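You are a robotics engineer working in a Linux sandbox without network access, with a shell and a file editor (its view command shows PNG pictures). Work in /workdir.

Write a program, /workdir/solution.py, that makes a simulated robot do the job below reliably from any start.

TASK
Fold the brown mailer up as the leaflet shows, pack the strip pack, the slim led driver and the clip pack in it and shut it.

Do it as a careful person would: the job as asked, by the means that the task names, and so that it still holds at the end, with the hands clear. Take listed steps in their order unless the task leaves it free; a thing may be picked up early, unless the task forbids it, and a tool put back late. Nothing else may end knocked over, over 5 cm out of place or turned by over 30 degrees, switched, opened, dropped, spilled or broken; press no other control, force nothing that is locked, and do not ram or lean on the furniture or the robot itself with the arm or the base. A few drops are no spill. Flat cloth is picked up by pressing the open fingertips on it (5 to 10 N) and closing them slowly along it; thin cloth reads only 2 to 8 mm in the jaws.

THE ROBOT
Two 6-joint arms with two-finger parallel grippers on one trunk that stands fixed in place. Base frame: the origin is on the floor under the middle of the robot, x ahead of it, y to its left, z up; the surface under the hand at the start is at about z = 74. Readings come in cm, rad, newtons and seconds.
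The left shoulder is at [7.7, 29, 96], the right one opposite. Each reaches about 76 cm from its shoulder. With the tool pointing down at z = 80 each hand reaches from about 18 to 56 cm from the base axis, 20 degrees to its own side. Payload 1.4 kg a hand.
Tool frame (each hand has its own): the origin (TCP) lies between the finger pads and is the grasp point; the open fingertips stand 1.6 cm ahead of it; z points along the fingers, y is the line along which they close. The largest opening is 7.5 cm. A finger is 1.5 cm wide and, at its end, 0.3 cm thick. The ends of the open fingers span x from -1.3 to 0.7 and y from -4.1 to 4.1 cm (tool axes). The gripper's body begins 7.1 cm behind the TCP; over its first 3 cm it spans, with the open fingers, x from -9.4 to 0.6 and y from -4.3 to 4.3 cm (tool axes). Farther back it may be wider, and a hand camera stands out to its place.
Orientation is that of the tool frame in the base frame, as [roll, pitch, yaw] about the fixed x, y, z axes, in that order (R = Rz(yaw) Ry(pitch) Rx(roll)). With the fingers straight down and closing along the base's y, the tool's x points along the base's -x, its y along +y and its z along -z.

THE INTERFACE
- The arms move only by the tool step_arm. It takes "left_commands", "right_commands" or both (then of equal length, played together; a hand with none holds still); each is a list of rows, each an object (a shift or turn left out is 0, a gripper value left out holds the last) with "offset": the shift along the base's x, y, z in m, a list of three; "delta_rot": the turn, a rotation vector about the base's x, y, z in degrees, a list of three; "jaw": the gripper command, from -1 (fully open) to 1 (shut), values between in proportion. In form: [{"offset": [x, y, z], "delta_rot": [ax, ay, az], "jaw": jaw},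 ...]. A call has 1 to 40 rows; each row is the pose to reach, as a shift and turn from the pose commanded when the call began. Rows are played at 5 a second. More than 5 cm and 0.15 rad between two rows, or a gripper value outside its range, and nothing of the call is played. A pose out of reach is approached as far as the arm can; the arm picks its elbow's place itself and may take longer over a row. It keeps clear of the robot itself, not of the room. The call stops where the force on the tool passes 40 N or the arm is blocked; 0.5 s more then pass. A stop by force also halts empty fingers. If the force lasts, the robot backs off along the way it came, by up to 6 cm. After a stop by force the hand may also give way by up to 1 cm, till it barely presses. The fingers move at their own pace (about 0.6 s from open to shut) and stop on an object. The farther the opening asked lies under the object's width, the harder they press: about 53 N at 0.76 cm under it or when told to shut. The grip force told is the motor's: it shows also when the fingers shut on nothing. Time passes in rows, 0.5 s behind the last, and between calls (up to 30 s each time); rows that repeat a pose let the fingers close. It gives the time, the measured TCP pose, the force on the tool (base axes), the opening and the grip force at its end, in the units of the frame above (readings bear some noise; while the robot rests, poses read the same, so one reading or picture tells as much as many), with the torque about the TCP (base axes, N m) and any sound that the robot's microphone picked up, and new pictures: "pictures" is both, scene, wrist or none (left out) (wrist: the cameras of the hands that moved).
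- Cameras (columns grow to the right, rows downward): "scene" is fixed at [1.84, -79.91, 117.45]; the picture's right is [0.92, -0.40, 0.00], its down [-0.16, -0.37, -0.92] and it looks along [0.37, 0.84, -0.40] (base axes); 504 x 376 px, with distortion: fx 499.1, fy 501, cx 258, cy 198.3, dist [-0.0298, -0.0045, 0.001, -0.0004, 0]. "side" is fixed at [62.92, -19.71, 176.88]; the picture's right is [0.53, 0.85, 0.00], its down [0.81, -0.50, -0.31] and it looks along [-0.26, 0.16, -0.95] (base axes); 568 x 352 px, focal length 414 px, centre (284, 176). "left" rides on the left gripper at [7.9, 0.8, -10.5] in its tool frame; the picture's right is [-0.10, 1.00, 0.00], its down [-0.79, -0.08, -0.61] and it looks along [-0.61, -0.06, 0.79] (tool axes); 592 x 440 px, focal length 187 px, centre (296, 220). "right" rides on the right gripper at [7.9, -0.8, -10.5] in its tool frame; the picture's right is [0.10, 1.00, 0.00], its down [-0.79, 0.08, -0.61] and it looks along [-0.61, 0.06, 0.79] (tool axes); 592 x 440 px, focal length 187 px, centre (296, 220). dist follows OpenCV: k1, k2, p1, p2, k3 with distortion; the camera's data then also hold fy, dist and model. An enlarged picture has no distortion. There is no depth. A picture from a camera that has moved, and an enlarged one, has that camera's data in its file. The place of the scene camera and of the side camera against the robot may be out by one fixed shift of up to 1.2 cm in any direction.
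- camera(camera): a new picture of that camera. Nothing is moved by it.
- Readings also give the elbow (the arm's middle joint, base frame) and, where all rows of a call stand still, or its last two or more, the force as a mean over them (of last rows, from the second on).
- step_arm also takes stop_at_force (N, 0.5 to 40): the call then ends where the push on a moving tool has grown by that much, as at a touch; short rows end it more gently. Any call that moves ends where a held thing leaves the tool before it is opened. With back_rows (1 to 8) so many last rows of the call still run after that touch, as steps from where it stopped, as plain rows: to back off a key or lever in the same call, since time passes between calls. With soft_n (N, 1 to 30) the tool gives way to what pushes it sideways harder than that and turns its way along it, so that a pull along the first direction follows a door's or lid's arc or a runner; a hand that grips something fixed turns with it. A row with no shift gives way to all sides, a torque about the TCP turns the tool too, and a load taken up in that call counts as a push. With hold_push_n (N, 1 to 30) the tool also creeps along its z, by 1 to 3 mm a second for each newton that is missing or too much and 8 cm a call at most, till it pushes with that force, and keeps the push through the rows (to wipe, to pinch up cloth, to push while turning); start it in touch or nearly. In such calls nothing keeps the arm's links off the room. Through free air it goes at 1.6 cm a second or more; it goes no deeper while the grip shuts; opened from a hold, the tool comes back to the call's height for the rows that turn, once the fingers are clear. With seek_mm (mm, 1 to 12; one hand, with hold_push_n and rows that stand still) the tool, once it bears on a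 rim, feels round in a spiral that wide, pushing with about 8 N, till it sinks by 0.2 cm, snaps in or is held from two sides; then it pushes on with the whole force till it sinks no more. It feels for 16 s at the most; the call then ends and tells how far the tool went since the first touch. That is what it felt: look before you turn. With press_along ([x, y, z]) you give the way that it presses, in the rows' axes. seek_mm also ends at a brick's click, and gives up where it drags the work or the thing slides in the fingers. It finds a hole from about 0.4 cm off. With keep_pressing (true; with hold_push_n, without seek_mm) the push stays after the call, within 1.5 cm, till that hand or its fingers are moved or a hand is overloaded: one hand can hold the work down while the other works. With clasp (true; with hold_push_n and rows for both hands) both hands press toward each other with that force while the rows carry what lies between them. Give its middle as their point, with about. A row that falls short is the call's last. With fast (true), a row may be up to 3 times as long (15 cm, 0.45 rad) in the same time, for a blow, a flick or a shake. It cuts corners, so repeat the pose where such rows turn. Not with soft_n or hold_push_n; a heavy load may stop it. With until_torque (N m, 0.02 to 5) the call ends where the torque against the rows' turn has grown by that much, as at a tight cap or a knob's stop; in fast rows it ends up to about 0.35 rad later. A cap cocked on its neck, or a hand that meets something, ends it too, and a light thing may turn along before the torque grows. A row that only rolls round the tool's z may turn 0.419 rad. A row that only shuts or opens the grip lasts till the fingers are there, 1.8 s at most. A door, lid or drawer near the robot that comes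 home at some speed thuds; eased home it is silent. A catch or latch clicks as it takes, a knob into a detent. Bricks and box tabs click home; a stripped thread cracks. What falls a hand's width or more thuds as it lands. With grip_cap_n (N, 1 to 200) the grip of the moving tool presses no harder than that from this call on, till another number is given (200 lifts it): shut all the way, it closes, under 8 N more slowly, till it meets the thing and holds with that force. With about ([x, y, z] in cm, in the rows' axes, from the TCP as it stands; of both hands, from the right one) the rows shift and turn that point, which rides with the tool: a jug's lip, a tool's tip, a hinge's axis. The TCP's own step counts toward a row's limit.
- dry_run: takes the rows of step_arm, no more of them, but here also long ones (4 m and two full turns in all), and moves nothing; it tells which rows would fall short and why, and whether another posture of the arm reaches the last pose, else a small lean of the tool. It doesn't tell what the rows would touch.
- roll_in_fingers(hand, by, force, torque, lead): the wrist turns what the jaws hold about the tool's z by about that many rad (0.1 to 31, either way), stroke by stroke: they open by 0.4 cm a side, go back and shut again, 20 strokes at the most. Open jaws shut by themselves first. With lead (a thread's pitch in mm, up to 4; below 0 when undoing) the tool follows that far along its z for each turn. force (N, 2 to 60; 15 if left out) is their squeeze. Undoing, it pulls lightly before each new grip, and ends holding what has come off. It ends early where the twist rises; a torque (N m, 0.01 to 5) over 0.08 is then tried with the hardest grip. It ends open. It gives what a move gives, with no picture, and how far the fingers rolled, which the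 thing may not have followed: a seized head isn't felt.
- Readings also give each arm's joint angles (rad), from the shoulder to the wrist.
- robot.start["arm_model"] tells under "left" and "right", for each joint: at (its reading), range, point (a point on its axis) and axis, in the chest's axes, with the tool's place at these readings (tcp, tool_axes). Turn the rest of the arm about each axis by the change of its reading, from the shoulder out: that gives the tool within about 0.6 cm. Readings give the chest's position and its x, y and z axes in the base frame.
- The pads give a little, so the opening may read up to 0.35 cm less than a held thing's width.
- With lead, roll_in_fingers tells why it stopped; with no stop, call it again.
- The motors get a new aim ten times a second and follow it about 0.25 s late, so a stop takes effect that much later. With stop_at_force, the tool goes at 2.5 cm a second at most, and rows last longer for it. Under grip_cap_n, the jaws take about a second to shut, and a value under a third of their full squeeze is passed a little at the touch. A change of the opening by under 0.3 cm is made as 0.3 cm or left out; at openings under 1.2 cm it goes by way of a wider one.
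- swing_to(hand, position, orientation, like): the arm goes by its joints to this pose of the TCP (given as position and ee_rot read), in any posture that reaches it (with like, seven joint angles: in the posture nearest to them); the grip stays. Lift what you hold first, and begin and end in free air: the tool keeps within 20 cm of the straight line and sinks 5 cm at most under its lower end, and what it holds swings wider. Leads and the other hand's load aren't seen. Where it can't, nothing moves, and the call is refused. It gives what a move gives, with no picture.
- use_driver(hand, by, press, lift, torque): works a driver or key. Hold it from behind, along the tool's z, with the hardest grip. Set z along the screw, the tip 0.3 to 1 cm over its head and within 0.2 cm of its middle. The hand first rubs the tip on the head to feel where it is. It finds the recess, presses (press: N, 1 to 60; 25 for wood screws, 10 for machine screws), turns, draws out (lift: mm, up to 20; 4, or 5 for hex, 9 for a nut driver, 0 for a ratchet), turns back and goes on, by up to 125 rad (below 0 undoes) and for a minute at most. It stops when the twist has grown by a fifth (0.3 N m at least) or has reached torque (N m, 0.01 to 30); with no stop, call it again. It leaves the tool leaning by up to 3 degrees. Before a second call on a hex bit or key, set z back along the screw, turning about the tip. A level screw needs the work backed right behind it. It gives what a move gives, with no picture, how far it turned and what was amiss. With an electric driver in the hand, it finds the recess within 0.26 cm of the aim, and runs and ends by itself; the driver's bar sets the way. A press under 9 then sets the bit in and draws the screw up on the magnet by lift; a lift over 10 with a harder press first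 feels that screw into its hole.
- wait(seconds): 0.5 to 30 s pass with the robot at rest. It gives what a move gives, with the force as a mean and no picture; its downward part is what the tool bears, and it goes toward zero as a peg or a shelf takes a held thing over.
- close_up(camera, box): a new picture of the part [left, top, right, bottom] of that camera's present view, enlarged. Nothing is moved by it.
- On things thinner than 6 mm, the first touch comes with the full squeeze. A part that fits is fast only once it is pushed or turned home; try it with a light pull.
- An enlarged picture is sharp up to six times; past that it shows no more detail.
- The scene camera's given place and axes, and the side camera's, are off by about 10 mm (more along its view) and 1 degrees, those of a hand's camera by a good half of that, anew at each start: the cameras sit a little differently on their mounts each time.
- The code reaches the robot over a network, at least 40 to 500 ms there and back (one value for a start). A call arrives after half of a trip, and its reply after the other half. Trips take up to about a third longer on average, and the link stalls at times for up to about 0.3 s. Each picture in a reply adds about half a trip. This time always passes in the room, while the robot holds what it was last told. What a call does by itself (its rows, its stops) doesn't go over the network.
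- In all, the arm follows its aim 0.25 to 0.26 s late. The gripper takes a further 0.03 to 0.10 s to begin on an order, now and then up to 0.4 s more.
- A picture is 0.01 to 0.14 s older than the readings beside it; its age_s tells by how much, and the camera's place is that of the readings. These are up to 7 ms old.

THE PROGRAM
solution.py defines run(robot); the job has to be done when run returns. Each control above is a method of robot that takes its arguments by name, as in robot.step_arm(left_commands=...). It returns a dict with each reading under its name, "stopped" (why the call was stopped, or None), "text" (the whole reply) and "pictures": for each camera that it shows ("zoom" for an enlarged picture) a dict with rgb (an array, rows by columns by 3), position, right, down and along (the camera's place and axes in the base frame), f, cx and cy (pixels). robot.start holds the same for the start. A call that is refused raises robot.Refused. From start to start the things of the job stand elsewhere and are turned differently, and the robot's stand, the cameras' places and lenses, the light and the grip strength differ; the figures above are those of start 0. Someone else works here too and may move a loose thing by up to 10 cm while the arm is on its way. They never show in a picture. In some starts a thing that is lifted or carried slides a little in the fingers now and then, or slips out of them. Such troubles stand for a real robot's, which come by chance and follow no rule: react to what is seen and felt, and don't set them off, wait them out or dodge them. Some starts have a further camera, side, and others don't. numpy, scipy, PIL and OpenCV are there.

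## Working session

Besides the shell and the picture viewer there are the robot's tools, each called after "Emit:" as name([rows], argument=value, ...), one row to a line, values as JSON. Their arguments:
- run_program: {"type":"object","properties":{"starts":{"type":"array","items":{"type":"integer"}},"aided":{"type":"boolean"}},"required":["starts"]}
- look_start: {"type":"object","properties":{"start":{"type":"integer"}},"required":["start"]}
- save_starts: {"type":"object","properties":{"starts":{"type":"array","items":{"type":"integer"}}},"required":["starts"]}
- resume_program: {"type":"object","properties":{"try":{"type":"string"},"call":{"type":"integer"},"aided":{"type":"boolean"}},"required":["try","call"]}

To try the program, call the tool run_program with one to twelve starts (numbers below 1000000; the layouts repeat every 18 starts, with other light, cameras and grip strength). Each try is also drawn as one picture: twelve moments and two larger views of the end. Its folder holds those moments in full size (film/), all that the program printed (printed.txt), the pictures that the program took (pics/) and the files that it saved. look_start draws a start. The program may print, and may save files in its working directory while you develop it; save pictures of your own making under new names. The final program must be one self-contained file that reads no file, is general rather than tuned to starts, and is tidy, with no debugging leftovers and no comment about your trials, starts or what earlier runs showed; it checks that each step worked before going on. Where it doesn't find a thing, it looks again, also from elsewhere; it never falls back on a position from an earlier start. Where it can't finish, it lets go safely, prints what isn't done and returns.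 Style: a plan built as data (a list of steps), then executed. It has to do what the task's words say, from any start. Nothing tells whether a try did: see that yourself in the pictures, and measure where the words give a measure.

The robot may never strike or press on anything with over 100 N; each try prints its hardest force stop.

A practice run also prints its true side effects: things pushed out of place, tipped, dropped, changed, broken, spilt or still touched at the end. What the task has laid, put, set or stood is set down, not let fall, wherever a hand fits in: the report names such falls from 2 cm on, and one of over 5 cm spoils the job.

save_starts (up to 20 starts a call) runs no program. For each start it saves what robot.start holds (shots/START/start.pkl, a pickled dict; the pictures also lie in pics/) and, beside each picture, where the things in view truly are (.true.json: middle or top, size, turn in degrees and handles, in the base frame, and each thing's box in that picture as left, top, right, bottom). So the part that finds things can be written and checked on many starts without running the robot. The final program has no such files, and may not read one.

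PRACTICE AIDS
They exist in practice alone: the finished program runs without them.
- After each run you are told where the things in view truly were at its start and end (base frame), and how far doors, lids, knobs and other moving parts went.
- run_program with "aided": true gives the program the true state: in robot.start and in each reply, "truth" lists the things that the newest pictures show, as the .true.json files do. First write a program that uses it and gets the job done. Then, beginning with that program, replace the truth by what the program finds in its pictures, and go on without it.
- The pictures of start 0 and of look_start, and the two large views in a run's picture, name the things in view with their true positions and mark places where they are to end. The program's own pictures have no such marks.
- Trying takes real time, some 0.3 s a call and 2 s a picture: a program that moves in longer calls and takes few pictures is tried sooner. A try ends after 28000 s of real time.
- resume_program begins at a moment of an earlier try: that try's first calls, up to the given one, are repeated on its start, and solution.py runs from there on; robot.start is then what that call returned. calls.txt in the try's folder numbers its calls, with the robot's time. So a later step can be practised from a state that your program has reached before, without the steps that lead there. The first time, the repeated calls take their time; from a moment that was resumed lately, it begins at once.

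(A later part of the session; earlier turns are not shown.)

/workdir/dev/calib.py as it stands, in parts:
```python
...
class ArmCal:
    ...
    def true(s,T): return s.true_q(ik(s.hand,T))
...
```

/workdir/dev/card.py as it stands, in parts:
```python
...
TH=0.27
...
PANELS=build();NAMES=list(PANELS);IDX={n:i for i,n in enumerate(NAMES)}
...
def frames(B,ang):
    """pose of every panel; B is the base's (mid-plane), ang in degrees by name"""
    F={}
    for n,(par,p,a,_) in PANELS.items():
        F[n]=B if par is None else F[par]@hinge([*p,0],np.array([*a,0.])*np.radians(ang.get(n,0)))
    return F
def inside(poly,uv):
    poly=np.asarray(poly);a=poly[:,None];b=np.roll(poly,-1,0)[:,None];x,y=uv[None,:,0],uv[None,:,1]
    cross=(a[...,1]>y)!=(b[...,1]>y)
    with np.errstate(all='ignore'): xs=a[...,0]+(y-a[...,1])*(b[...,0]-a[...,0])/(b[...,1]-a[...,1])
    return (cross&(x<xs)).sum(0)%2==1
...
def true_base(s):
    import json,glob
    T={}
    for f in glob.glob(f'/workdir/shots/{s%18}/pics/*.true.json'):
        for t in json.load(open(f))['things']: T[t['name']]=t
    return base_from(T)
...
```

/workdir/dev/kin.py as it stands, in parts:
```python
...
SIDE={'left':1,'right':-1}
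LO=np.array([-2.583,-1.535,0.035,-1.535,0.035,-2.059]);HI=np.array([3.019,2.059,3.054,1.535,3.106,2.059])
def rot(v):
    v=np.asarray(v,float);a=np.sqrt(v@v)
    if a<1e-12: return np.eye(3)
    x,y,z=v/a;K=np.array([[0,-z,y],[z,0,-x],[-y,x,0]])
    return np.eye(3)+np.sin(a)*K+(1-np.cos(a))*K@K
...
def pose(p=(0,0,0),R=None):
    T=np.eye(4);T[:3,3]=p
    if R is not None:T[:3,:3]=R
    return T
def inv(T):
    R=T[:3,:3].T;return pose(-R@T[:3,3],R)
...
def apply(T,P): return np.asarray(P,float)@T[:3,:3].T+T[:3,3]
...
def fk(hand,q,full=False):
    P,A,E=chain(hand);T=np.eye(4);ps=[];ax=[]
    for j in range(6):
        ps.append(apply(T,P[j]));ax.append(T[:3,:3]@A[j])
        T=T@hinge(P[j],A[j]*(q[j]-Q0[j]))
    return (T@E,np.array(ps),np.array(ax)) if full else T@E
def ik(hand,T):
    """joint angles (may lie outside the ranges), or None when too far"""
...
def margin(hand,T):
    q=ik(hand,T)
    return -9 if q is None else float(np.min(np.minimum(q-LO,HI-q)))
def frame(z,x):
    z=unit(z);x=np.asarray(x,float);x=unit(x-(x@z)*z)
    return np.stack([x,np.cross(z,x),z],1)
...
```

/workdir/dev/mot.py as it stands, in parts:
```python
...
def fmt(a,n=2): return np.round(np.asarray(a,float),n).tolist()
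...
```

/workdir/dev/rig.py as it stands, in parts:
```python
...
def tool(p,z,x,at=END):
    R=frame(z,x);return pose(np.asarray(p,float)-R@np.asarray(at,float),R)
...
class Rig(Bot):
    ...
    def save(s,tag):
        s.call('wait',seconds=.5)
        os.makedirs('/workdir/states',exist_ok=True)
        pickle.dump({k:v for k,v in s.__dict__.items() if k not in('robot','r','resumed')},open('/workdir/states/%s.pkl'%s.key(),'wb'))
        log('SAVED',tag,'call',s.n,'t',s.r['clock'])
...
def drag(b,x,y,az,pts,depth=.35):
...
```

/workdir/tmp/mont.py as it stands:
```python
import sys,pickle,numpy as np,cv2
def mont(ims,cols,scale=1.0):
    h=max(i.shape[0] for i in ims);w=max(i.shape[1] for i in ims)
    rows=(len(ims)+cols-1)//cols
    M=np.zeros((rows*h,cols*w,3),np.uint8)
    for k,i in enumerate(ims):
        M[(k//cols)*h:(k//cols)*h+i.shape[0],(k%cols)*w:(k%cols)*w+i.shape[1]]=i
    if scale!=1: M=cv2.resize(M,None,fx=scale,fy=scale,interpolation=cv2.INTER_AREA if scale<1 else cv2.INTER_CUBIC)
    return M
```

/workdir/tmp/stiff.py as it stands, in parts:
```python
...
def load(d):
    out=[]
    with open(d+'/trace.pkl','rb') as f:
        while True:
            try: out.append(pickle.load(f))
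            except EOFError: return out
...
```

View /workdir/start0/pics/000_scene.png

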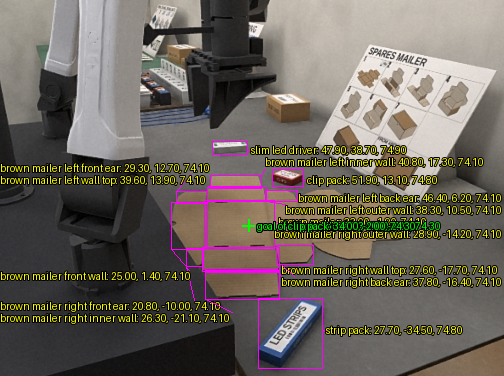

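View /workdir/start0/pics/000_side.png

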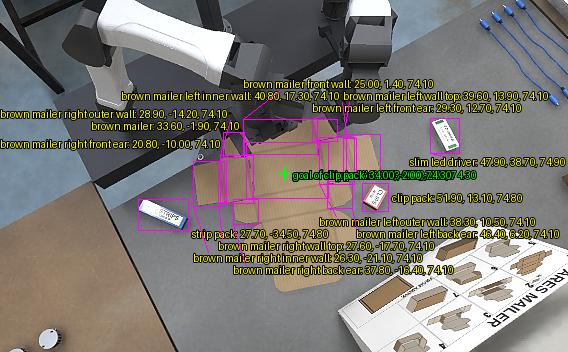

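```bash
cd /workdir; ls runs; ls tmp; cat tmp/layouts.py | head -40; python3 -c "
import json
print(json.dumps(json.load(open('shots/2/pics/000_side.true.json')) if __import__('os').path.exists('shots/2/pics/000_side.true.json') else json.load(open('shots/2/pics/000_scene.true.json')))[:3500])"
```

```text
002_start0
003_start0
004_start4
005_start4
006_start10
006_start15
006_start2
007_start2
008_start2
009_start2
010_start2
011_start2
012_start2
013_start2
014_start2
015_start2
016_start2
017_start2
018_start2
019_start2
020_start2
021_start2
a.png
b.png
c.png
cal1.pkl
cal1.py
cal2.py
cal3.py
cal4.py
layouts.py
mont.py
rect.py
stiff.py
import sys;sys.path.insert(0,'/workdir/dev');sys.path.insert(0,'/workdir/tmp')
from card import *
from mont import mont
import pickle
ims=[]
for s in range(18):
    st=pickle.load(open(f'/workdir/shots/{s}/start.pkl','rb'));v=View(st['pictures']['side'])
    k=2.4
    X,Y=np.meshgrid(np.arange(92,4,-1/k),np.arange(66,-66,-1/k),indexing='ij')
    p=v.pix(np.stack([X,Y,74+0*X],-1)).astype(np.float32)
    im=cv2.remap(v.rgb[...,::-1],p[...,0],p[...,1],cv2.INTER_LINEAR)
    for x in(20,40,60,80): cv2.line(im,(0,int((92-x)*k)),(6,int((92-x)*k)),(0,255,255),1)
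    for y in(-24,0,24): cv2.line(im,(int((66-y)*k),im.shape[0]-10),(int((66-y)*k),im.shape[0]),(0,255,255),1)
    cv2.putText(im,str(s),(8,14),0,.5,(0,255,0),1);ims.append(im)
cv2.imwrite('/workdir/tmp/a.png',mont(ims,4))
{"time_s": 0.0, "things": [{"name": "brown mailer", "centre": [36.3, 6.1, 74.1], "size": [19.6, 11.8, 0.3], "yaw": -97.0, "tilt": 0, "foot_top_z": [74.0, 74.3], "box": [230, 161, 268, 200]}, {"name": "strip pack", "centre": [26.1, -25.4, 74.8], "size": [12.2, 3.2, 1.6], "yaw": -113.0, "tilt": 0, "foot_top_z": [74.0, 75.6], "box": [336, 205, 369, 229]}, {"name": "brown mailer inside", "top": [36.7, 6.0, 74.3], "size": [15.2, 9.1], "yaw": -97.0}, {"name": "slim led driver", "centre": [41.6, 39.9, 74.9], "size": [8.8, 3.8, 1.8], "yaw": -89.0, "tilt": 0, "foot_top_z": [74.0, 75.8], "box": [153, 156, 180, 168]}, {"name": "clip pack", "centre": [58.9, 34.8, 74.8], "size": [5.6, 4.2, 1.7], "yaw": 174.0, "tilt": 0, "foot_top_z": [74.0, 75.7], "box": [178, 107, 194, 124]}, {"name": "brown mailer right front ear", "centre": [25.9, -4.9, 74.1], "handles": [[26.0, -7.0, 74.1]], "moves": "turns", "axis": [-0.99, 0.12, 0.0], "pivot": [26.0, -2.3, 74.1], "now": -0.0, "shut_open": [90.0, 0.0], "box": [282, 207, 300, 223]}, {"name": "blue plug", "centre": [26.3, 65.8, 74.7], "size": [1.5, 1.5, 4.6], "yaw": -90.0, "tilt": 90, "foot_top_z": [73.9, 75.6], "box": [86, 194, 92, 207]}, {"name": "brown mailer right outer wall", "centre": [34.8, -7.0, 74.1], "moves": "turns", "axis": [-0.99, 0.12, 0.0], "pivot": [35.2, -3.7, 74.1], "now": -0.0, "shut_open": [90.0, 0.0]}, {"name": "brown mailer right wall top", "centre": [34.4, -10.7, 74.1], "moves": "turns", "axis": [-0.99, 0.12, 0.0], "pivot": [34.4, -10.3, 74.1], "now": 0.0, "shut_open": [90.0, 0.0]}, {"name": "brown mailer right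 inner wall", "centre": [33.9, -14.3, 74.1], "handles": [[33.7, -16.8, 74.1]], "moves": "turns", "axis": [-0.99, 0.12, 0.0], "pivot": [34.3, -11.0, 74.1], "now": 0.0, "shut_open": [90.0, 0.0], "box": [315, 176, 330, 196]}, {"name": "brown mailer front wall", "centre": [27.2, 7.1, 74.1], "moves": "turns", "axis": [0.12, 0.99, 0.0], "pivot": [30.5, 6.8, 74.1], "now": 0.0, "shut_open": [90.0, 0.0], "box": [227, 194, 284, 223]}, {"name": "blue test lead", "centre": [40.7, 65.7, 74.3], "corners": [[53.0, 65.8, 74.7], [53.0, 65.8, 74.7], [28.4, 65.8, 74.7], [28.4, 65.8, 74.7]], "top_z": 74.7, "box": [89, 127, 100, 194]}, {"name": "brown mailer right back ear", "centre": [44.0, -7.0, 74.1], "handles": [[43.3, -9.0, 74.1]], "moves": "turns", "axis": [-0.99, 0.12, 0.0], "pivot": [44.5, -4.4, 74.1], "now": 0.0, "shut_open": [90.0, 0.0], "box": [293, 153, 308, 167]}, {"name": "brown mailer back wall", "centre": [45.5, 5.0, 74.1], "moves": "turns", "axis": [-0.12, -0.99, 0.0], "pivot": [42.2, 5.4, 74.1], "now": -0.0, "shut_open": [90.0, 0.0], "box": [238, 143, 294, 165]}, {"name": "brown mailer left front ear", "centre": [28.7, 19.2, 74.1], "handles": [[29.3, 21.2, 74.1]], "moves": "turns", "axis": [0.99, -0.12, 0.0], "pivot": [28.2, 16.6, 74.1], "now": -0.0, "shut_open": [90.0, 0.0], "box": [213, 193, 231, 212]}, {"name": "brown mailer right lid wing", "centre": [53.3, -7.2, 74.1], "handles": [[54.2, -9.8, 74.1]], "moves": "turns", "axis": [-0.99, 0.12, 0.0], "pivot": [53.4, -4.7, 74.1], "now": 0.0, "shut_open": [90.0, 0.0], "box": [292, 123, 312, 151]}]}
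```

```bash
cd /workdir; for d in runs/00[2-7]*; do echo $d; ls $d/pics | grep png | tr '\n' ' ' | cut -c1-400; echo; done; ls runs/021_start2 runs/021_start2/film; cat runs/021_start2/log.txt | cut -c1-250; cat runs/020_start2/log.txt | cut -c1-250
```

```text
runs/002_start0
000_left.png 000_right.png 000_scene.png 000_side.png 001_zoom.png 002_zoom.png 003_zoom.png 004_zoom.png 005_zoom.png 006_zoom.png 007_zoom.png 

runs/003_start0
000_left.png 000_right.png 000_scene.png 000_side.png 005_zoom.png 006_zoom.png 007_zoom.png 008_zoom.png 009_left.png 009_scene.png 

runs/004_start4
000_left.png 000_right.png 000_scene.png 000_side.png 004_zoom.png 005_zoom.png 007_zoom.png 008_zoom.png 011_zoom.png 012_zoom.png 014_zoom.png 015_zoom.png 

runs/005_start4
000_left.png 000_right.png 000_scene.png 000_side.png 003_zoom.png 004_zoom.png 007_zoom.png 008_zoom.png 011_zoom.png 012_zoom.png 014_zoom.png 015_zoom.png 

runs/006_start10
000_left.png 000_right.png 000_scene.png 000_side.png 004_left.png 006_left.png 008_left.png 011_left.png 014_left.png 016_left.png 019_left.png 021_left.png 024_left.png 026_left.png 029_left.png 031_left.png 034_left.png 036_left.png 039_left.png 042_left.png 044_left.png 047_left.png 049_left.png 052_left.png 055_left.png 057_left.png 060_left.png 062_left.png 065_left.png 070_right.png 072_rig

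runs/006_start15
000_left.png 000_right.png 000_scene.png 000_side.png 003_left.png 006_left.png 008_left.png 011_left.png 014_left.png 016_left.png 019_left.png 021_left.png 024_left.png 026_left.png 029_left.png 031_left.png 033_left.png 036_left.png 038_left.png 041_left.png 043_left.png 046_left.png 048_left.png 051_left.png 053_left.png 056_left.png 058_left.png 061_left.png 063_left.png 068_right.png 070_rig

runs/006_start2
000_left.png 000_right.png 000_scene.png 000_side.png 004_left.png 006_left.png 008_left.png 011_left.png 014_left.png 016_left.png 019_left.png 021_left.png 024_left.png 026_left.png 029_left.png 031_left.png 034_left.png 036_left.png 039_left.png 042_left.png 044_left.png 047_left.png 049_left.png 052_left.png 054_left.png 057_left.png 059_left.png 062_left.png 064_left.png 070_right.png 072_rig

runs/007_start2
000_left.png 000_right.png 000_scene.png 000_side.png 002_left.png 002_right.png 004_left.png 004_right.png 005_left.png 005_right.png 007_left.png 007_right.png 008_left.png 008_right.png 010_left.png 010_right.png 011_left.png 011_right.png 

runs/021_start2:
calls.txt
film
film.png
log.txt
pics
printed.txt
solution.py
trace.pkl

runs/021_start2/film:
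00_28s.png
01_34s.png
02_39s.png
03_46s.png
04_54s.png
05_60s.png
06_60s.png
07_67s.png
08_73s.png
09_74s.png
10_78s.png
11_80s.png
state off by [0.0, 0.02, 0.01, -0.02, 0.0, 0.0, 0.02]
resumed /workdir/states/58.3_47.03_16.77_79.75_39.37_-3.99_75.77.pkl
under #26 t=64.9 left [9.38, 11.14, 2.91] lag [0.08, 0.07, 0.13] F [0.4, -0.2, 1.1] box [-0.1, -1.8, 0.4] -1.0 1 {'Lbe': 24}
grip #27 t=67.1 left [9.4, 11.04, 3.14] lag [0.1, -0.58, 0.89] F [-4.0, -0.5, 4.8] box [-0.2, -2.0, 0.2] -1.0 0 {'Lbe': 40}
0.19 58.3
wall 15 #29 t=68.8 left [8.31, 10.97, 3.76] lag [-0.32, -0.64, 0.7] F [1.7, 1.6, 3.1] box [-0.2, -2.2, 0.1] 1.0 0 {'Lbe': 41, 'back': 12}
wall 30 #30 t=70.1 left [7.25, 11.01, 4.28] lag [-0.54, -0.6, 0.61] F [2.0, 2.0, 3.1] box [-0.1, -2.2, 0.1] 1.0 0 {'Lbe': 40, 'back': 27}
wall 45 #31 t=71.4 left [6.2, 10.96, 4.54] lag [-0.6, -0.65, 0.5] F [1.0, 0.9, 1.5] box [0.0, -2.3, 0.1] 1.0 0 {'Lbe': 40, 'back': 42}
wall 55 #32 t=72.6 left [5.52, 10.96, 4.51] lag [-0.59, -0.65, 0.37] F [-0.3, 0.9, 5.0] box [0.2, -2.3, 0.1] 2.0 0 {'Lbe': 40, 'back': 52}
SAVED held call 33 t 73.8
open #36 t=76.2 left [6.04, 11.48, 4.14] lag [-0.07, -0.14, 0.0] F [-0.4, 0.3, 0.6] box [-1.2, -3.1, 1.3] 6.0 11 {'Lbe': 20, 'back': 16}
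away #37 t=77.6 left [3.34, 15.16, 6.07] lag [0.12, 0.01, -0.1] F [2.5, -1.1, -3.0] box [-1.1, -3.1, 1.8] 6.0 16 {'Lbe': 20}
SAVED released call 40 t 79.5
state off by [0.0, 0.02, 0.02, 0.0, 0.01, 0.02, 0.01]
resumed /workdir/states/30.2_36.46_13.0_80.14_36.38_-6.84_80.1.pkl
press #11 t=33.5 left [2.0, 12.61, 0.17] lag [-0.0, 0.11, 0.25] F [-2.8, 0.1, 6.1] right [2.1, -12.54, 0.03] lag [0.1, -0.04, 0.11] F [-0.3, 0.1, 1.9] box [-0.0, 0.0, 0.1] -0.0 0 {}
dragged #12 t=36.0 left [2.56, 7.51, 0.19] lag [-0.34, 0.72, 0.27] F [-4.3, 2.5, 4.8] right [5.75, -17.78, 0.06] lag [-0.06, 0.26, 0.14] F [-3.3, -1.1, 0.9] box [1.2, -4.2, 0.1] 4.0 0 {}
made up #13 t=37.4 left [2.71, 6.85, 0.21] lag [-0.51, 0.78, 0.29] F [-3.6, 3.6, 4.1] right [5.86, -18.07, 0.04] lag [-0.0, 0.22, 0.12] F [1.1, 1.2, 2.8] box [1.3, -4.7, 0.1] 4.0 0 {}
box at [37.1, 1.35] -2.8
SAVED dragged call 15 t 40.6
hold #17 t=43.8 right [2.79, -5.99, -0.24] lag [-0.21, 0.01, 1.16] F [0.2, -4.6, 22.2] box [0.0, -0.0, 0.1] -0.0 0 {}
push #20 t=50.0 left [9.26, 13.85, 1.01] lag [0.06, 0.98, -0.45] F [3.3, 11.6, 2.5] box [-0.0, 0.1, 0.1] -0.0 0 {}
top #21 t=54.4 left [9.29, 12.16, 4.23] lag [0.09, 1.06, -0.28] F [-2.7, 4.7, 2.5] box [-0.0, 0.1, 0.1] -0.0 0 {'Lbe': 43}
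off #22 t=57.1 box [-0.0, 0.1, 0.1] -0.0 0 {'Lbe': 17}
SAVED pried call 23 t 58.3
```

```bash
cd /workdir; cat tmp/mont.py; python3 -c "
import cv2,sys
sys.path.insert(0,'tmp')
from mont import mont
cv2.imwrite('tmp/a.png',mont([cv2.imread('runs/003_start0/pics/%s.png'%n) for n in ['005_zoom','006_zoom','007_zoom','008_zoom']]+[cv2.imread('runs/021_start2/film/%s.png'%n) for n in ['08_73s','09_74s']],2,1))"
```

```text
import sys,pickle,numpy as np,cv2
def mont(ims,cols,scale=1.0):
    h=max(i.shape[0] for i in ims);w=max(i.shape[1] for i in ims)
    rows=(len(ims)+cols-1)//cols
    M=np.zeros((rows*h,cols*w,3),np.uint8)
    for k,i in enumerate(ims):
        M[(k//cols)*h:(k//cols)*h+i.shape[0],(k%cols)*w:(k%cols)*w+i.shape[1]]=i
    if scale!=1: M=cv2.resize(M,None,fx=scale,fy=scale,interpolation=cv2.INTER_AREA if scale<1 else cv2.INTER_CUBIC)
    return M
```

View /workdir/tmp/a.png

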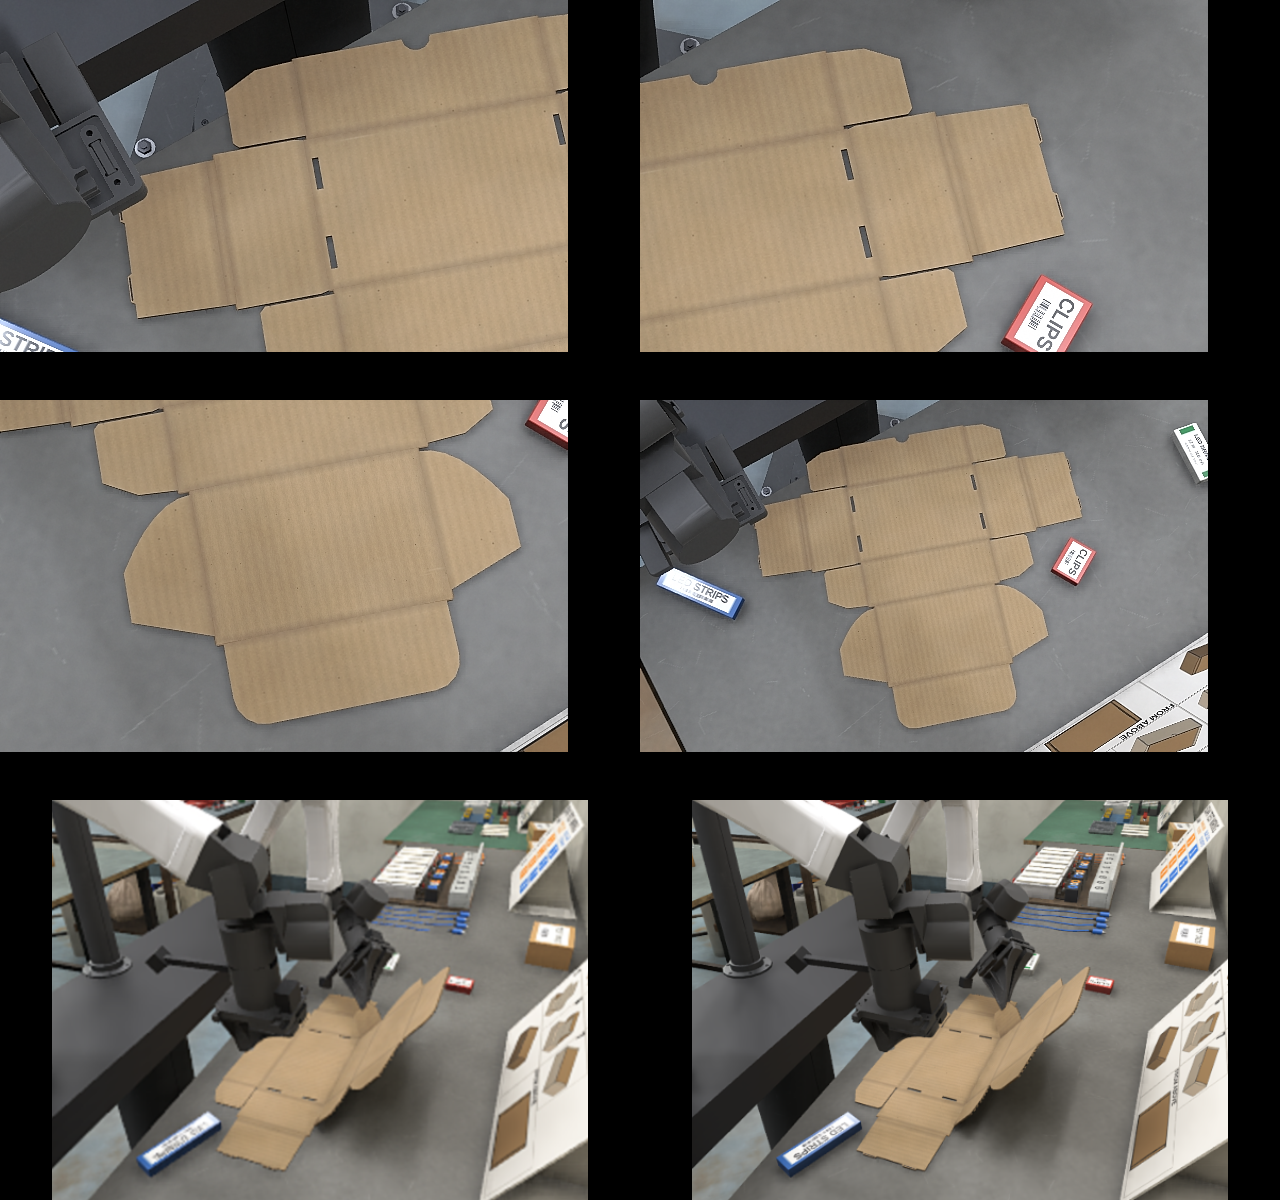

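```bash
cd /workdir; python3 -c "
import cv2,sys
sys.path.insert(0,'tmp')
from mont import mont
cv2.imwrite('tmp/a.png',mont([cv2.imread('runs/005_start4/pics/%s_zoom.png'%n) for n in ['003','004','007','008','011','014']],3,.9))"
```

```text
(no output)
```

View /workdir/tmp/a.png

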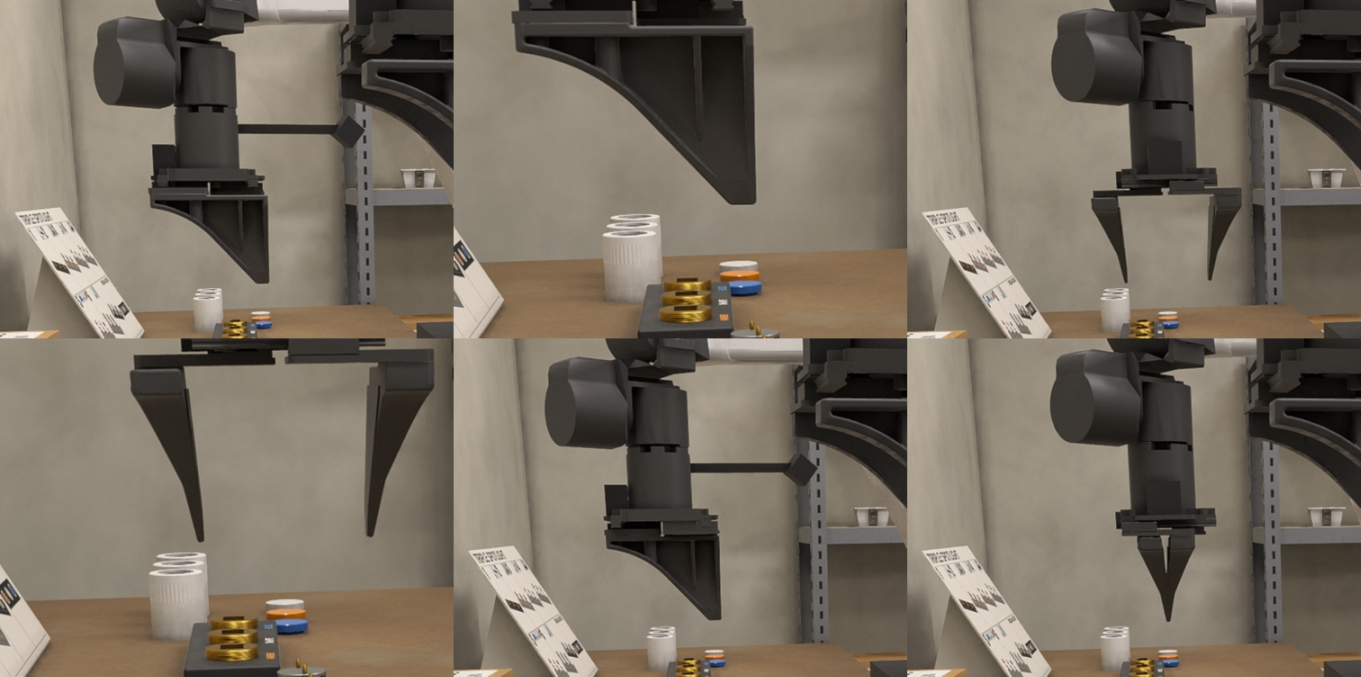

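```bash
cd /workdir; cat > dev/clear.py <<'E'
"""offline clearance of a hand against the mailer and the table (mailer frame, z from the table)"""
import numpy as np
from kin import *
from card import *
def _line(a,b,g=.35): a,b=np.array(a,float),np.array(b,float);n=max(2,int(np.linalg.norm(b-a)/g)+1);return a+(b-a)*np.linspace(0,1,n)[:,None]
def _finger():
    P=[]
    for z in np.r_[np.arange(1.6,-6.4,-.3),-6.4]:
        x0=np.interp(-z,[-1.6,3.6,5.2],[-.45,-5.5,-9.4]);t=np.interp(-z,[-1.6,1,5.1],[.22,.65,2.5])
        c=[(x0,0,z),(.6,0,z),(.6,t,z),(x0,t,z)]
        for a,b in zip(c,c[1:]+c[:1]): P.append(_line(a,b,.5))
    return np.concatenate(P)
FINGER=_finger()
def _box(lo,hi,g=.8):
    A=[np.linspace(l,h,max(2,int((h-l)/g)+1)) for l,h in zip(lo,hi)];G=np.stack(np.meshgrid(*A),-1).reshape(-1,3)
    return G[(np.isclose(G,lo)|np.isclose(G,hi)).any(1)]
def _cyl(a,b,r,g=1.2):
    a,b=np.array(a,float),np.array(b,float);F=frame(b-a,[.3,.5,.81]);t=np.linspace(0,2*np.pi,14,endpoint=False)
    ring=np.cos(t)[:,None]*F[:,0]+np.sin(t)[:,None]*F[:,1]
    return np.concatenate([(_line(a,b,g)[:,None]+r*ring).reshape(-1,3),a+.5*r*ring,b+.5*r*ring])
RAIL=_box([-9.4,-4.4,-8.6],[.6,4.4,-6.4]);CYL=_cyl([-4.4,0,-8.6],[-4.4,0,-19.5],2.9)
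CAM={h:np.concatenate([_box([7.2,.8*s-1.1,-13.3],[9.6,.8*s+1.1,-10.6],.6),_line([-1.5,0,-12.3],[8,.8*s,-12.3])]) for h,s in SIDE.items()}
def hand_parts(h,T,w,W):
    near=FINGER[:,2]>.7;P={}
    for s,n in((1,'+'),(-1,'-')):
        f=FINGER*[1,s,1]+[0,s*w/2,0];P['tip'+n]=apply(T,f[near]);P['fin'+n]=apply(T,f[~near])
    P.update(rail=apply(T,RAIL),cyl=apply(T,CYL),cam=apply(T,CAM[h]))
    q=ik(h,W@T)
    if q is not None:
        _,ps,ax=fk(h,q,True);ps=apply(inv(W),ps);ax=ax@W[:3,:3];a=ax[4]*-SIDE[h]*-1
        P['j5']=_cyl(ps[4]+3*a,ps[4]+9*a,3.4);P['j4']=_cyl(ps[3]-4*ax[3],ps[3]+4*ax[3],3.6);P['arm']=_cyl(ps[2],ps[3],3.2,2.5)
    return P
def poly_dist(poly,Q):
    poly=np.asarray(poly,float);a=poly[:,None];d=np.roll(poly,-1,0)[:,None]-a;r=Q[None,:,:2]-a
    t=np.clip((r*d).sum(-1)/np.maximum((d*d).sum(-1),1e-9),0,1);e=np.linalg.norm(r-t[...,None]*d,axis=-1).min(0)
    e[inside(poly,Q[:,:2])]=0
    return np.hypot(e,Q[:,2])-TH/2
def clearance(h,T,w,ang,W,below=1.):
    F=frames(pose([0,0,TH/2]),ang);P=hand_parts(h,T,w,W);names=list(P);A=np.concatenate([P[n] for n in names]);lab=np.repeat(np.arange(len(names)),[len(P[n]) for n in names]);out={}
    for i,n in enumerate(names):
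        z=P[n][:,2].min()
        if z<below: out['table',n]=z
    for n in NAMES:
        Q=apply(inv(F[n]),A);m=np.abs(Q[:,2])<below+.2
        if not m.any() or abs(F[n][2,2])>.999 and F[n][2,3]<.3: continue
        d=poly_dist(PANELS[n][3],Q[m])
        for i in np.unique(lab[m][d<below]): out[n,names[i]]=d[lab[m]==i].min()
    return out,P
def report(h,T,w,ang,W,below=.8,skip=()):
    c,P=clearance(h,T,w,ang,W,below);q=ik(h,W@T);m=margin(h,W@T)
    A=apply(W,np.concatenate([P[n] for n in P if n!='arm']));low=A[A[:,2]<95]
    j='' if q is None else 'j%d'%(np.argmin(np.minimum(q-LO,HI-q))+1)
    return 'm=%.2f%s xmin=%.0f '%(m,j,low[:,0].min() if len(low) else 99)+' '.join('%s/%s %.1f'%(a.replace('left ','L').replace('right ','R'),b,d) for (a,b),d in sorted(c.items(),key=lambda k:k[1]) if not(b[:3]=='tip' and (a in skip or 'all' in skip)))
def gap(P,Q):
    from scipy.spatial import cKDTree
    return cKDTree(np.concatenate(list(P.values()))).query(np.concatenate(list(Q.values())))[0].min()
def Wof(x,y=0,az=0): return pose([x,y,74],rot([0,0,np.radians(az)]))
E
cat > tmp/t1.py <<'E'
import sys;sys.path.insert(0,'/workdir/dev')
from rig import *
from clear import *
W=Wof(38)
P=hand_parts('left',tool([0,5,1],[0,0,-1],[-1,0,0]),0,W)
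for k,v in P.items(): print(k,fmt(v.min(0),1),fmt(v.max(0),1))
LAY=[]
for s in range(18):
    B=true_base(s);LAY.append((B[0,3],B[1,3],np.degrees(np.arctan2(B[1,0],B[0,0]))));print(s,fmt(LAY[-1],0))
import pickle;pickle.dump(LAY,open('/workdir/tmp/lay.pkl','wb'))
E
python3 tmp/t1.py
```

```text
tip+ [-0.5, 5.0, 1.0] [1.1, 5.3, 1.6]
fin+ [-0.5, 5.0, 1.9] [9.5, 7.5, 9.0]
tip- [-0.5, 4.7, 1.0] [1.1, 5.0, 1.6]
fin- [-0.5, 2.5, 1.9] [9.5, 5.0, 9.0]
rail [-0.5, 0.6, 9.0] [9.5, 9.4, 11.2]
cyl [1.6, 2.1, 11.2] [7.4, 7.9, 22.1]
cam [-9.5, 4.7, 13.2] [1.6, 6.9, 15.9]
j5 [5.0, -2.9, 15.9] [13.8, 6.1, 22.6]
j4 [-0.7, -0.3, 23.0] [9.7, 10.3, 30.2]
arm [-15.8, 2.2, 23.9] [6.7, 20.2, 41.7]
0 [34.0, -2.0, -21.0]
1 [30.0, -14.0, -14.0]
2 [36.0, 6.0, -7.0]
3 [27.0, -10.0, -22.0]
4 [28.0, 2.0, -1.0]
5 [42.0, -4.0, -17.0]
6 [31.0, -9.0, -16.0]
7 [31.0, 9.0, -36.0]
8 [32.0, 0.0, 21.0]
9 [33.0, -17.0, 2.0]
10 [35.0, 0.0, -7.0]
11 [44.0, -2.0, -5.0]
12 [33.0, -3.0, 14.0]
13 [31.0, 5.0, 6.0]
14 [27.0, -4.0, -32.0]
15 [33.0, -3.0, -13.0]
16 [38.0, 4.0, -25.0]
17 [34.0, 9.0, -32.0]
```

```bash
cd /workdir; cat > tmp/t2.py <<'E'
import sys;sys.path.insert(0,'/workdir/dev')
from rig import *
from clear import *
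import pickle
LAY=pickle.load(open('/workdir/tmp/lay.pkl','rb'))
def grip(h,th,ep,g,u=9.5,d=2.5):
    s=SIDE[h];ang={'back':th,h+' back ear':ep};F=frames(pose([0,0,TH/2]),ang)[h+' back ear'];g=np.radians(g)
    return F@tool([u,s*(9.49+d),0],[-np.sin(g),-s*np.cos(g),0],[-np.cos(g),s*np.sin(g),0]),ang
for g in (0,15,30):
  print('gamma',g)
  for th,ep in((0,50),(30,45),(55,40),(75,30),(90,30),(95,15)):
    T,ang=grip('left',th,ep,g);print(' ',th,ep,report('left',T,.2,ang,Wof(34),skip=['left back ear']).replace('Lback ear/fin+ -0.1','').replace('Lback ear/fin- -0.1',''))
    print('      ',' '.join('%.1f/%.1f'%tuple(margin(h,Wof(*L)@grip(h,th,ep,g)[0]) for h in SIDE) for L in LAY))
E
python3 tmp/t2.py
```

```text
gamma 0
  0 50 m=0.85j5 xmin=34 Lback ear/fin+ -0.0 Lback ear/fin- -0.0
       0.4/0.8 0.9/0.8 0.6/0.9 0.8/0.6 0.8/0.9 -9.0/0.9 0.8/0.8 0.0/0.5 0.7/0.5 1.0/0.6 0.8/0.9 -9.0/0.7 0.9/0.6 0.8/0.9 0.4/0.3 0.7/0.9 -9.0/1.0 -9.0/0.7
  30 45 m=0.80j3 xmin=29 Lback ear/fin+ -0.0 Lback ear/fin- -0.0
       0.7/0.3 0.9/0.5 0.7/0.8 0.8/0.1 0.5/0.5 0.7/0.8 0.8/0.3 0.6/0.3 0.3/0.7 1.0/0.6 0.8/0.7 0.8/0.8 0.5/0.7 0.6/0.8 0.7/-0.1 0.8/0.5 0.6/0.5 0.6/0.4
  55 40 m=0.39j4 xmin=23 table/cam -0.1 Lback ear/fin- -0.0 Lback ear/fin+ -0.0
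       0.5/-0.2 0.5/0.2 0.5/0.3 0.6/-0.7 0.2/0.0 0.6/0.3 0.6/-0.1 0.3/0.1 -0.3/0.5 0.4/0.4 0.6/0.3 0.7/0.6 -0.0/0.5 0.2/0.4 0.5/-2.8 0.7/-0.0 0.4/0.0 0.3/0.0
  75 30 m=-0.24j4 xmin=21 table/cam -4.1 Lback ear/fin- -0.0 Lback ear/fin+ -0.0
       0.3/-1.0 -0.0/-0.0 0.3/-0.3 0.0/-1.3 -0.5/-0.7 0.4/-0.3 0.0/-0.9 -0.3/-0.7 -1.1/0.2 -0.1/0.1 0.0/-0.4 0.3/0.1 -0.7/0.2 -0.5/-0.2 0.2/-2.6 0.1/-0.7 0.1/-0.6 -0.1/-0.6
  90 30 m=-0.70j4 xmin=18 table/cam -5.8 Lback ear/fin- -0.0 Lback ear/fin+ -0.0
       -0.3/-1.3 -0.4/-1.1 -0.4/-0.7 -0.4/-2.7 -1.0/-1.1 -0.0/-0.7 -0.4/-1.4 -1.1/-0.9 -1.4/-0.3 -0.4/-1.1 -0.5/-0.8 -0.1/-0.3 -1.1/-0.4 -1.0/-0.6 -0.3/-2.5 -0.4/-1.2 -0.0/-0.9 -1.1/-0.9
  95 15 m=-0.60j4 xmin=23 table/cam -6.2 Lback ear/fin- -0.0 Lback ear/fin+ -0.0
       -1.2/-1.1 -0.3/-0.8 -1.2/-0.6 -0.3/-0.4 -0.9/-0.9 -0.1/-0.6 -0.3/-1.2 -1.0/-1.1 -1.3/-0.9 -0.4/-0.9 -0.5/-0.7 -0.1/-0.3 -0.9/-0.8 -0.9/-0.5 -0.9/-2.5 -0.4/-1.0 -9.0/-0.9 -1.0/-1.0
gamma 15
  0 50 m=0.46j4 xmin=37 Lback ear/fin+ -0.0 Lback ear/fin- -0.0
       -9.0/0.8 -9.0/0.6 -9.0/0.7 -9.0/0.8 0.6/0.8 -9.0/0.6 -9.0/0.8 -9.0/0.6 0.8/-9.0 0.7/0.1 0.1/0.6 -9.0/-9.0 0.8/-9.0 0.6/0.5 -9.0/0.6 -9.0/0.8 -9.0/0.8 -9.0/0.9
  30 45 m=0.83j5 xmin=31 Lback ear/fin- -0.0 Lback ear/fin+ -0.0
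       0.8/0.6 0.9/0.8 0.8/0.9 0.8/0.4 0.8/0.8 0.4/0.9 0.8/0.6 0.3/0.4 0.5/0.8 1.0/0.8 0.8/0.9 0.8/0.8 0.8/0.8 0.8/0.8 0.7/0.1 0.8/0.8 0.3/0.8 0.2/0.5
  55 40 m=0.68j3 xmin=29 Lback ear/fin- -0.0 Lback ear/fin+ -0.0
       0.7/0.3 0.9/0.4 0.7/0.7 0.8/0.0 0.4/0.4 0.7/0.7 0.8/0.2 0.6/0.2 0.2/0.6 0.9/0.6 0.7/0.6 0.8/0.8 0.4/0.6 0.4/0.7 0.6/-0.2 0.7/0.4 0.6/0.4 0.6/0.3
  75 30 m=0.49j3 xmin=24 table/cam -0.5 Lback ear/fin- -0.0 Lback ear/fin+ -0.0
       0.4/-0.1 0.7/0.3 0.4/0.4 0.6/-0.1 0.3/0.2 0.5/0.4 0.6/0.1 0.3/0.0 -0.2/0.4 0.5/0.4 0.5/0.4 0.6/0.7 0.1/0.4 0.3/0.5 0.4/-2.7 0.5/0.1 0.4/0.1 0.4/0.0
  90 30 m=0.02j4 xmin=19 table/cam -2.3 Lback ear/fin- -0.0 Lback ear/fin+ -0.0
       0.4/-0.7 0.2/0.1 0.4/-0.1 0.3/-2.8 -0.2/-0.4 0.5/-0.1 0.3/-0.7 -0.1/-0.2 -0.9/0.4 0.1/0.2 0.3/-0.1 0.5/0.3 -0.5/0.4 -0.2/0.0 0.3/-2.6 0.4/-0.5 0.3/-0.3 0.1/-0.3
  95 15 m=0.40j5 xmin=24 table/cam -2.7 Lback ear/fin- -0.0 Lback ear/fin+ -0.0
       0.2/-0.5 0.4/0.2 0.2/0.1 0.4/-0.1 0.3/-0.1 0.3/0.2 0.4/0.1 -0.6/-0.5 -0.7/0.2 0.2/-0.4 0.3/0.1 0.4/0.4 -0.3/0.2 0.3/0.3 0.2/-2.6 0.3/-0.1 -0.1/-0.3 -0.6/-0.5
gamma 30
  0 50 m=-9.00 xmin=41 Lback ear/fin+ -0.0 Lback ear/fin- -0.0
       -9.0/0.5 -9.0/0.2 -9.0/-9.0 -9.0/0.6 0.1/0.3 -9.0/-9.0 -9.0/0.4 -9.0/0.7 0.7/-9.0 -9.0/-9.0 -9.0/-0.1 -9.0/-9.0 0.5/-9.0 0.1/-9.0 -9.0/0.7 -9.0/0.3 -9.0/0.6 -9.0/0.7
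  30 45 m=0.77j4 xmin=35 Lback ear/fin- -0.0 Lback ear/fin+ -0.0 Lwing/fin+ 0.7
       0.1/0.9 0.6/0.8 0.4/0.9 0.5/0.7 0.9/0.9 -9.0/0.9 0.5/0.9 -0.2/0.6 0.8/0.2 0.9/0.4 0.5/0.9 -9.0/0.4 0.9/0.4 0.9/0.8 0.2/0.4 0.5/0.9 -9.0/0.9 -9.0/0.8
  55 40 m=0.88j5 xmin=31 Lback ear/fin- -0.0 Lback ear/fin+ -0.0 Lwing/fin+ 0.3 Lwing/rail 0.8
       0.8/0.5 0.9/0.6 0.8/1.0 0.9/0.3 0.7/0.7 0.8/0.9 0.9/0.5 0.5/0.4 0.4/0.8 1.1/0.8 0.8/0.9 0.9/0.9 0.6/0.8 0.7/0.9 0.8/0.1 0.8/0.6 0.5/0.7 0.4/0.5
  75 30 m=0.68j3 xmin=30 Lwing/fin+ -0.1 Lback ear/fin- -0.0 Lback ear/fin+ -0.0 Lwing/rail 0.3
       0.7/0.3 0.9/0.4 0.7/0.7 0.8/0.0 0.4/0.4 0.7/0.7 0.8/0.2 0.5/0.3 0.2/0.6 0.9/0.6 0.7/0.6 0.7/0.8 0.4/0.6 0.4/0.7 0.6/-0.2 0.7/0.4 0.6/0.4 0.6/0.4
  90 30 m=0.43j3 xmin=22 Lwing/fin+ -0.1 Lback ear/fin- -0.0 Lback ear/fin+ -0.0 Lwing/rail 0.3
       0.6/0.1 0.8/0.1 0.6/0.5 0.7/-9.0 0.2/0.2 0.7/0.4 0.7/-0.0 0.3/0.3 0.0/0.6 0.7/0.5 0.6/0.4 0.8/0.8 0.2/0.6 0.2/0.5 0.6/-9.0 0.7/0.1 0.5/0.3 0.4/0.3
  95 15 m=0.55j3 xmin=26 Lwing/fin+ -0.1 Lwing/rail -0.0 Lback ear/fin- -0.0 Lback ear/fin+ -0.0
       0.5/0.1 0.8/0.3 0.5/0.6 0.6/-0.1 0.3/0.3 0.5/0.5 0.6/0.1 -0.2/0.2 0.1/0.5 0.7/0.1 0.6/0.5 0.6/0.6 0.3/0.5 0.3/0.6 0.5/-9.0 0.6/0.2 0.3/0.3 -0.1/0.3
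```

```bash
cd /workdir; cat > solution.py <<'E'
import sys;sys.path.insert(0,'/workdir/dev')
from rig import *
def run(robot):
    b=Rig(robot)
    drag(b,34,-2,10,{'left':(0,20.5),'right':(0,-20.5)},depth=.7)
    drag(b,36,4,-10,{'left':(0,20.5),'right':(0,-20.5)},depth=.5)
    drag(b,37,0,0,{'left':(0,20.5),'right':(0,-20.5)},depth=1.)
    b.save('dragged')
E
```

```text
(no output)
```

Emit:
resume_program(try="007_start2", call=9, aided=true)

```text
start 2: the program ran to its end; ended at 67 s after 16 calls; force stops 2, the hardest at 47 N; side effects: none; picture: runs/022_start2/film.png
truly, at the start (base frame, cm): brown mailer middle [36.3, 6.1, 74.1], turned -97.0 degrees; strip pack middle [26.1, -25.4, 74.8], turned -113.0 degrees; brown mailer inside top [36.7, 6.0, 74.3], turned -97.0 degrees; slim led driver middle [41.6, 39.9, 74.9], turned -89.0 degrees; clip pack middle [58.9, 34.8, 74.8], turned 174.0 degrees; brown mailer right front ear middle [25.9, -4.9, 74.1], turned to -0.0 degrees (shut 90.0, open 0.0); blue plug middle [26.3, 65.8, 74.7], turned -90.0 degrees; brown mailer right outer wall middle [34.8, -7.0, 74.1], turned to -0.0 degrees (shut 90.0, open 0.0); brown mailer right wall top middle [34.4, -10.7, 74.1], turned to 0.0 degrees (shut 90.0, open 0.0); brown mailer right inner wall middle [33.9, -14.3, 74.1], turned to 0.0 degrees (shut 90.0, open 0.0); brown mailer front wall middle [27.2, 7.1, 74.1], turned to 0.0 degrees (shut 90.0, open 0.0); blue test lead middle [40.7, 65.7, 74.3]; brown mailer right back ear middle [44.0, -7.0, 74.1], turned to 0.0 degrees (shut 90.0, open 0.0); brown mailer back wall middle [45.5, 5.0, 74.1], turned to -0.0 degrees (shut 90.0, open 0.0); brown mailer left front ear middle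 [28.7, 19.2, 74.1], turned to -0.0 degrees (shut 90.0, open 0.0); brown mailer right lid wing middle [53.3, -7.2, 74.1], turned to 0.0 degrees (shut 90.0, open 0.0)
truly, at the end (base frame, cm): brown mailer middle [35.9, 1.8, 74.2], turned -93.0 degrees; strip pack middle [24.5, -26.2, 74.8], turned -104.0 degrees; brown mailer inside top [36.3, 1.7, 74.3], turned -93.0 degrees; slim led driver middle [41.6, 39.9, 74.9], turned -89.0 degrees; clip pack middle [58.9, 34.8, 74.8], turned 174.0 degrees; brown mailer left inner wall middle [37.0, 22.2, 74.1], turned to 0.4 degrees (shut 90.0, open 0.0); brown mailer left wall top middle [36.8, 18.6, 74.2], turned to -0.4 degrees (shut 90.0, open 0.0); brown mailer right inner wall middle [34.7, -18.7, 74.2], turned to 0.1 degrees (shut 90.0, open 0.0); brown mailer right wall top middle [34.9, -15.1, 74.2], turned to -0.1 degrees (shut 90.0, open 0.0); brown mailer left outer wall middle [36.6, 14.9, 74.2], turned to 0.0 degrees (shut 90.0, open 0.0); brown mailer right outer wall middle [35.1, -11.4, 74.2], turned to 0.0 degrees (shut 90.0, open 0.0); brown mailer left front ear middle [27.5, 14.4, 74.2], turned to 0.0 degrees (shut 90.0, open 0.0); brown mailer right back ear middle [44.3, -10.9, 74.2], turned to 0.0 degrees (shut 90.0, open 0.0); brown mailer left back ear middle [45.7, 13.4, 74.2], turned to 0.1 degrees (shut 90.0, open 0.0); brown mailer right front ear middle [26.1, -9.8, 74.2], turned to 0.0 degrees (shut 90.0, open 0.0); brown mailer right lid wing middle [53.6, -10.4, 74.2], turned to 0.1 degrees (shut 90.0, open 0.0)
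truly, parts that move: brown mailer right front ear turns from 90 (shut) to 0 (open) degrees: -0 at the start, -0 to -0 on the way, 0 at the end; brown mailer right outer wall turns from 90 (shut) to 0 (open) degrees: -0 at the start, -0 to -0 on the way, 0 at the end; brown mailer right wall top turns from 90 (shut) to 0 (open) degrees: 0 at the start, -0.4 to 0 on the way, -0.1 at the end; brown mailer right inner wall turns from 90 (shut) to 0 (open) degrees: 0 at the start, 0 to 0.5 on the way, 0.1 at the end; brown mailer front wall turns from 90 (shut) to 0 (open) degrees: 0 at the start, 0 to 0 on the way, 0 at the end; brown mailer right back ear turns from 90 (shut) to 0 (open) degrees: 0 at the start, 0 to 0 on the way, 0 at the end; brown mailer back wall turns from 90 (shut) to 0 (open) degrees: -0 at the start, -0 to -0 on the way, -0 at the end; brown mailer left front ear turns from 90 (shut) to 0 (open) degrees: -0 at the start, -0 to -0 on the way, 0 at the end
```

```bash
cd /workdir; ./L
```

```text
/workdir/runs/022_start2/
state off by [0.0, 0.02, 0.02, 0.0, 0.01, 0.02, 0.01]
resumed /workdir/states/30.2_36.46_13.0_80.14_36.38_-6.84_80.1.pkl
press #11 t=33.9 left [-0.0, 20.45, 0.09] lag [-0.0, -0.05, 0.52] F [-2.2, 0.2, 13.2] right [0.05, -20.53, -0.1] lag [0.05, -0.03, 0.33] F [-0.6, -2.6, 11.4] box [-0.0, 0.0, 0.2] -0.0 0 {}
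  note #12: ['stops so far: 1, the hardest at 40 N', 'stopped in row 10 (left hand): the force on the tool passed its limit at 40 N (the readings are from after the stop); the commanded pose is now the measured one']
  stopped: stopped in row 10 (left hand): the force on the tool passed its limit at 40 N (the readings are from after the stop); the commanded pose is now the measured one
dragged #12 t=36.6 left [-1.77, 16.86, 0.21] lag [0.0, 0.0, 0.0] F [2.6, -0.6, 5.6] right [2.2, -24.4, 0.07] lag [0.0, 0.0, 0.0] F [0.3, 0.6, 0.5] box [-0.2, -2.8, 0.2] 4.0 0 {}
  note #13: ["left hand out of reach, approached as far as the arm can: row 28 (row 28: the arm would meet the robot's body; short by 0.4 cm and 0.0 rad)", 'stops so far: 1, the hardest at 40 N']
  stopped: None
made up #13 t=42.9 left [-8.37, 9.27, -0.26] lag [0.0, 0.0, 0.0] F [7.1, 10.2, 27.7] right [5.46, -30.13, 0.01] lag [0.0, 0.0, 0.0] F [-5.6, 1.8, 6.5] box [-2.1, -8.6, 0.2] 15.0 0 {}
  note #14: ['stops so far: 2, the hardest at 47 N', 'stopped in row 3 (left hand): the force on the tool passed its limit at 47 N (the readings are from after the stop); the commanded pose is now the measured one']
  stopped: stopped in row 3 (left hand): the force on the tool passed its limit at 47 N (the readings are from after the stop); the commanded pose is now the measured one
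box at [33.33, -2.23] 7.9
  note #15: ['stops so far: 2, the hardest at 47 N']
  note #16: ['stops so far: 2, the hardest at 47 N']
press #16 t=47.3 left [-0.83, 20.64, 0.04] lag [-0.83, 0.14, 0.27] F [2.0, 2.9, 23.2] right [0.21, -20.62, -0.01] lag [0.21, -0.12, 0.22] F [1.5, -0.4, 9.4] box [-0.0, 0.0, 0.2] 0.0 0 {}
  note #17: ['stops so far: 2, the hardest at 47 N']
dragged #17 t=50.7 left [6.73, 25.12, 0.21] lag [-3.07, -0.2, 0.44] F [-5.6, -0.3, 7.7] right [-1.8, -15.49, -0.09] lag [1.0, -1.79, 0.14] F [1.0, -6.8, 15.5] box [1.8, 3.7, 0.2] -10.0 0 {}
  note #18: ['stops so far: 2, the hardest at 47 N']
made up #18 t=53.0 left [9.57, 25.69, 0.23] lag [-3.3, 0.18, 0.46] F [-5.4, 0.5, 8.8] right [-2.72, -13.75, -0.1] lag [1.08, -1.84, 0.13] F [5.1, -7.3, 17.2] box [2.5, 4.8, 0.2] -15.0 0 {}
  note #19: ['stops so far: 2, the hardest at 47 N']
box at [35.03, 2.9] -6.7
  note #20: ['stops so far: 2, the hardest at 47 N']
  note #21: ['stops so far: 2, the hardest at 47 N']
press #21 t=58.2 left [-1.1, 20.38, -0.1] lag [-1.1, -0.12, 0.63] F [0.3, 2.0, 27.4] right [0.24, -20.66, -0.18] lag [0.24, -0.16, 0.55] F [2.3, -1.2, 21.9] box [-0.0, -0.0, 0.2] -0.0 0 {}
  note #22: ['stops so far: 2, the hardest at 47 N']
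dragged #22 t=60.9 left [-1.23, 19.84, -0.13] lag [-1.13, 2.13, 0.6] F [3.3, 7.8, 30.0] right [2.52, -22.05, 0.0] lag [-2.18, 0.96, 0.73] F [-7.2, 1.7, 8.3] box [0.4, -0.3, 0.2] 2.0 0 {}
  note #23: ['stops so far: 2, the hardest at 47 N']
made up #23 t=62.9 left [-1.0, 18.9, -0.03] lag [-2.02, 3.32, 0.7] F [1.4, 11.5, 28.4] right [4.7, -23.24, -0.01] lag [-2.17, 0.73, 0.72] F [-4.9, 1.4, 8.6] box [1.0, -1.0, 0.2] 4.0 0 {}
  note #24: ['stops so far: 2, the hardest at 47 N']
box at [35.87, 1.8] -3.2
  note #25: ['stops so far: 2, the hardest at 47 N']
SAVED dragged call 25 t 66.6
```

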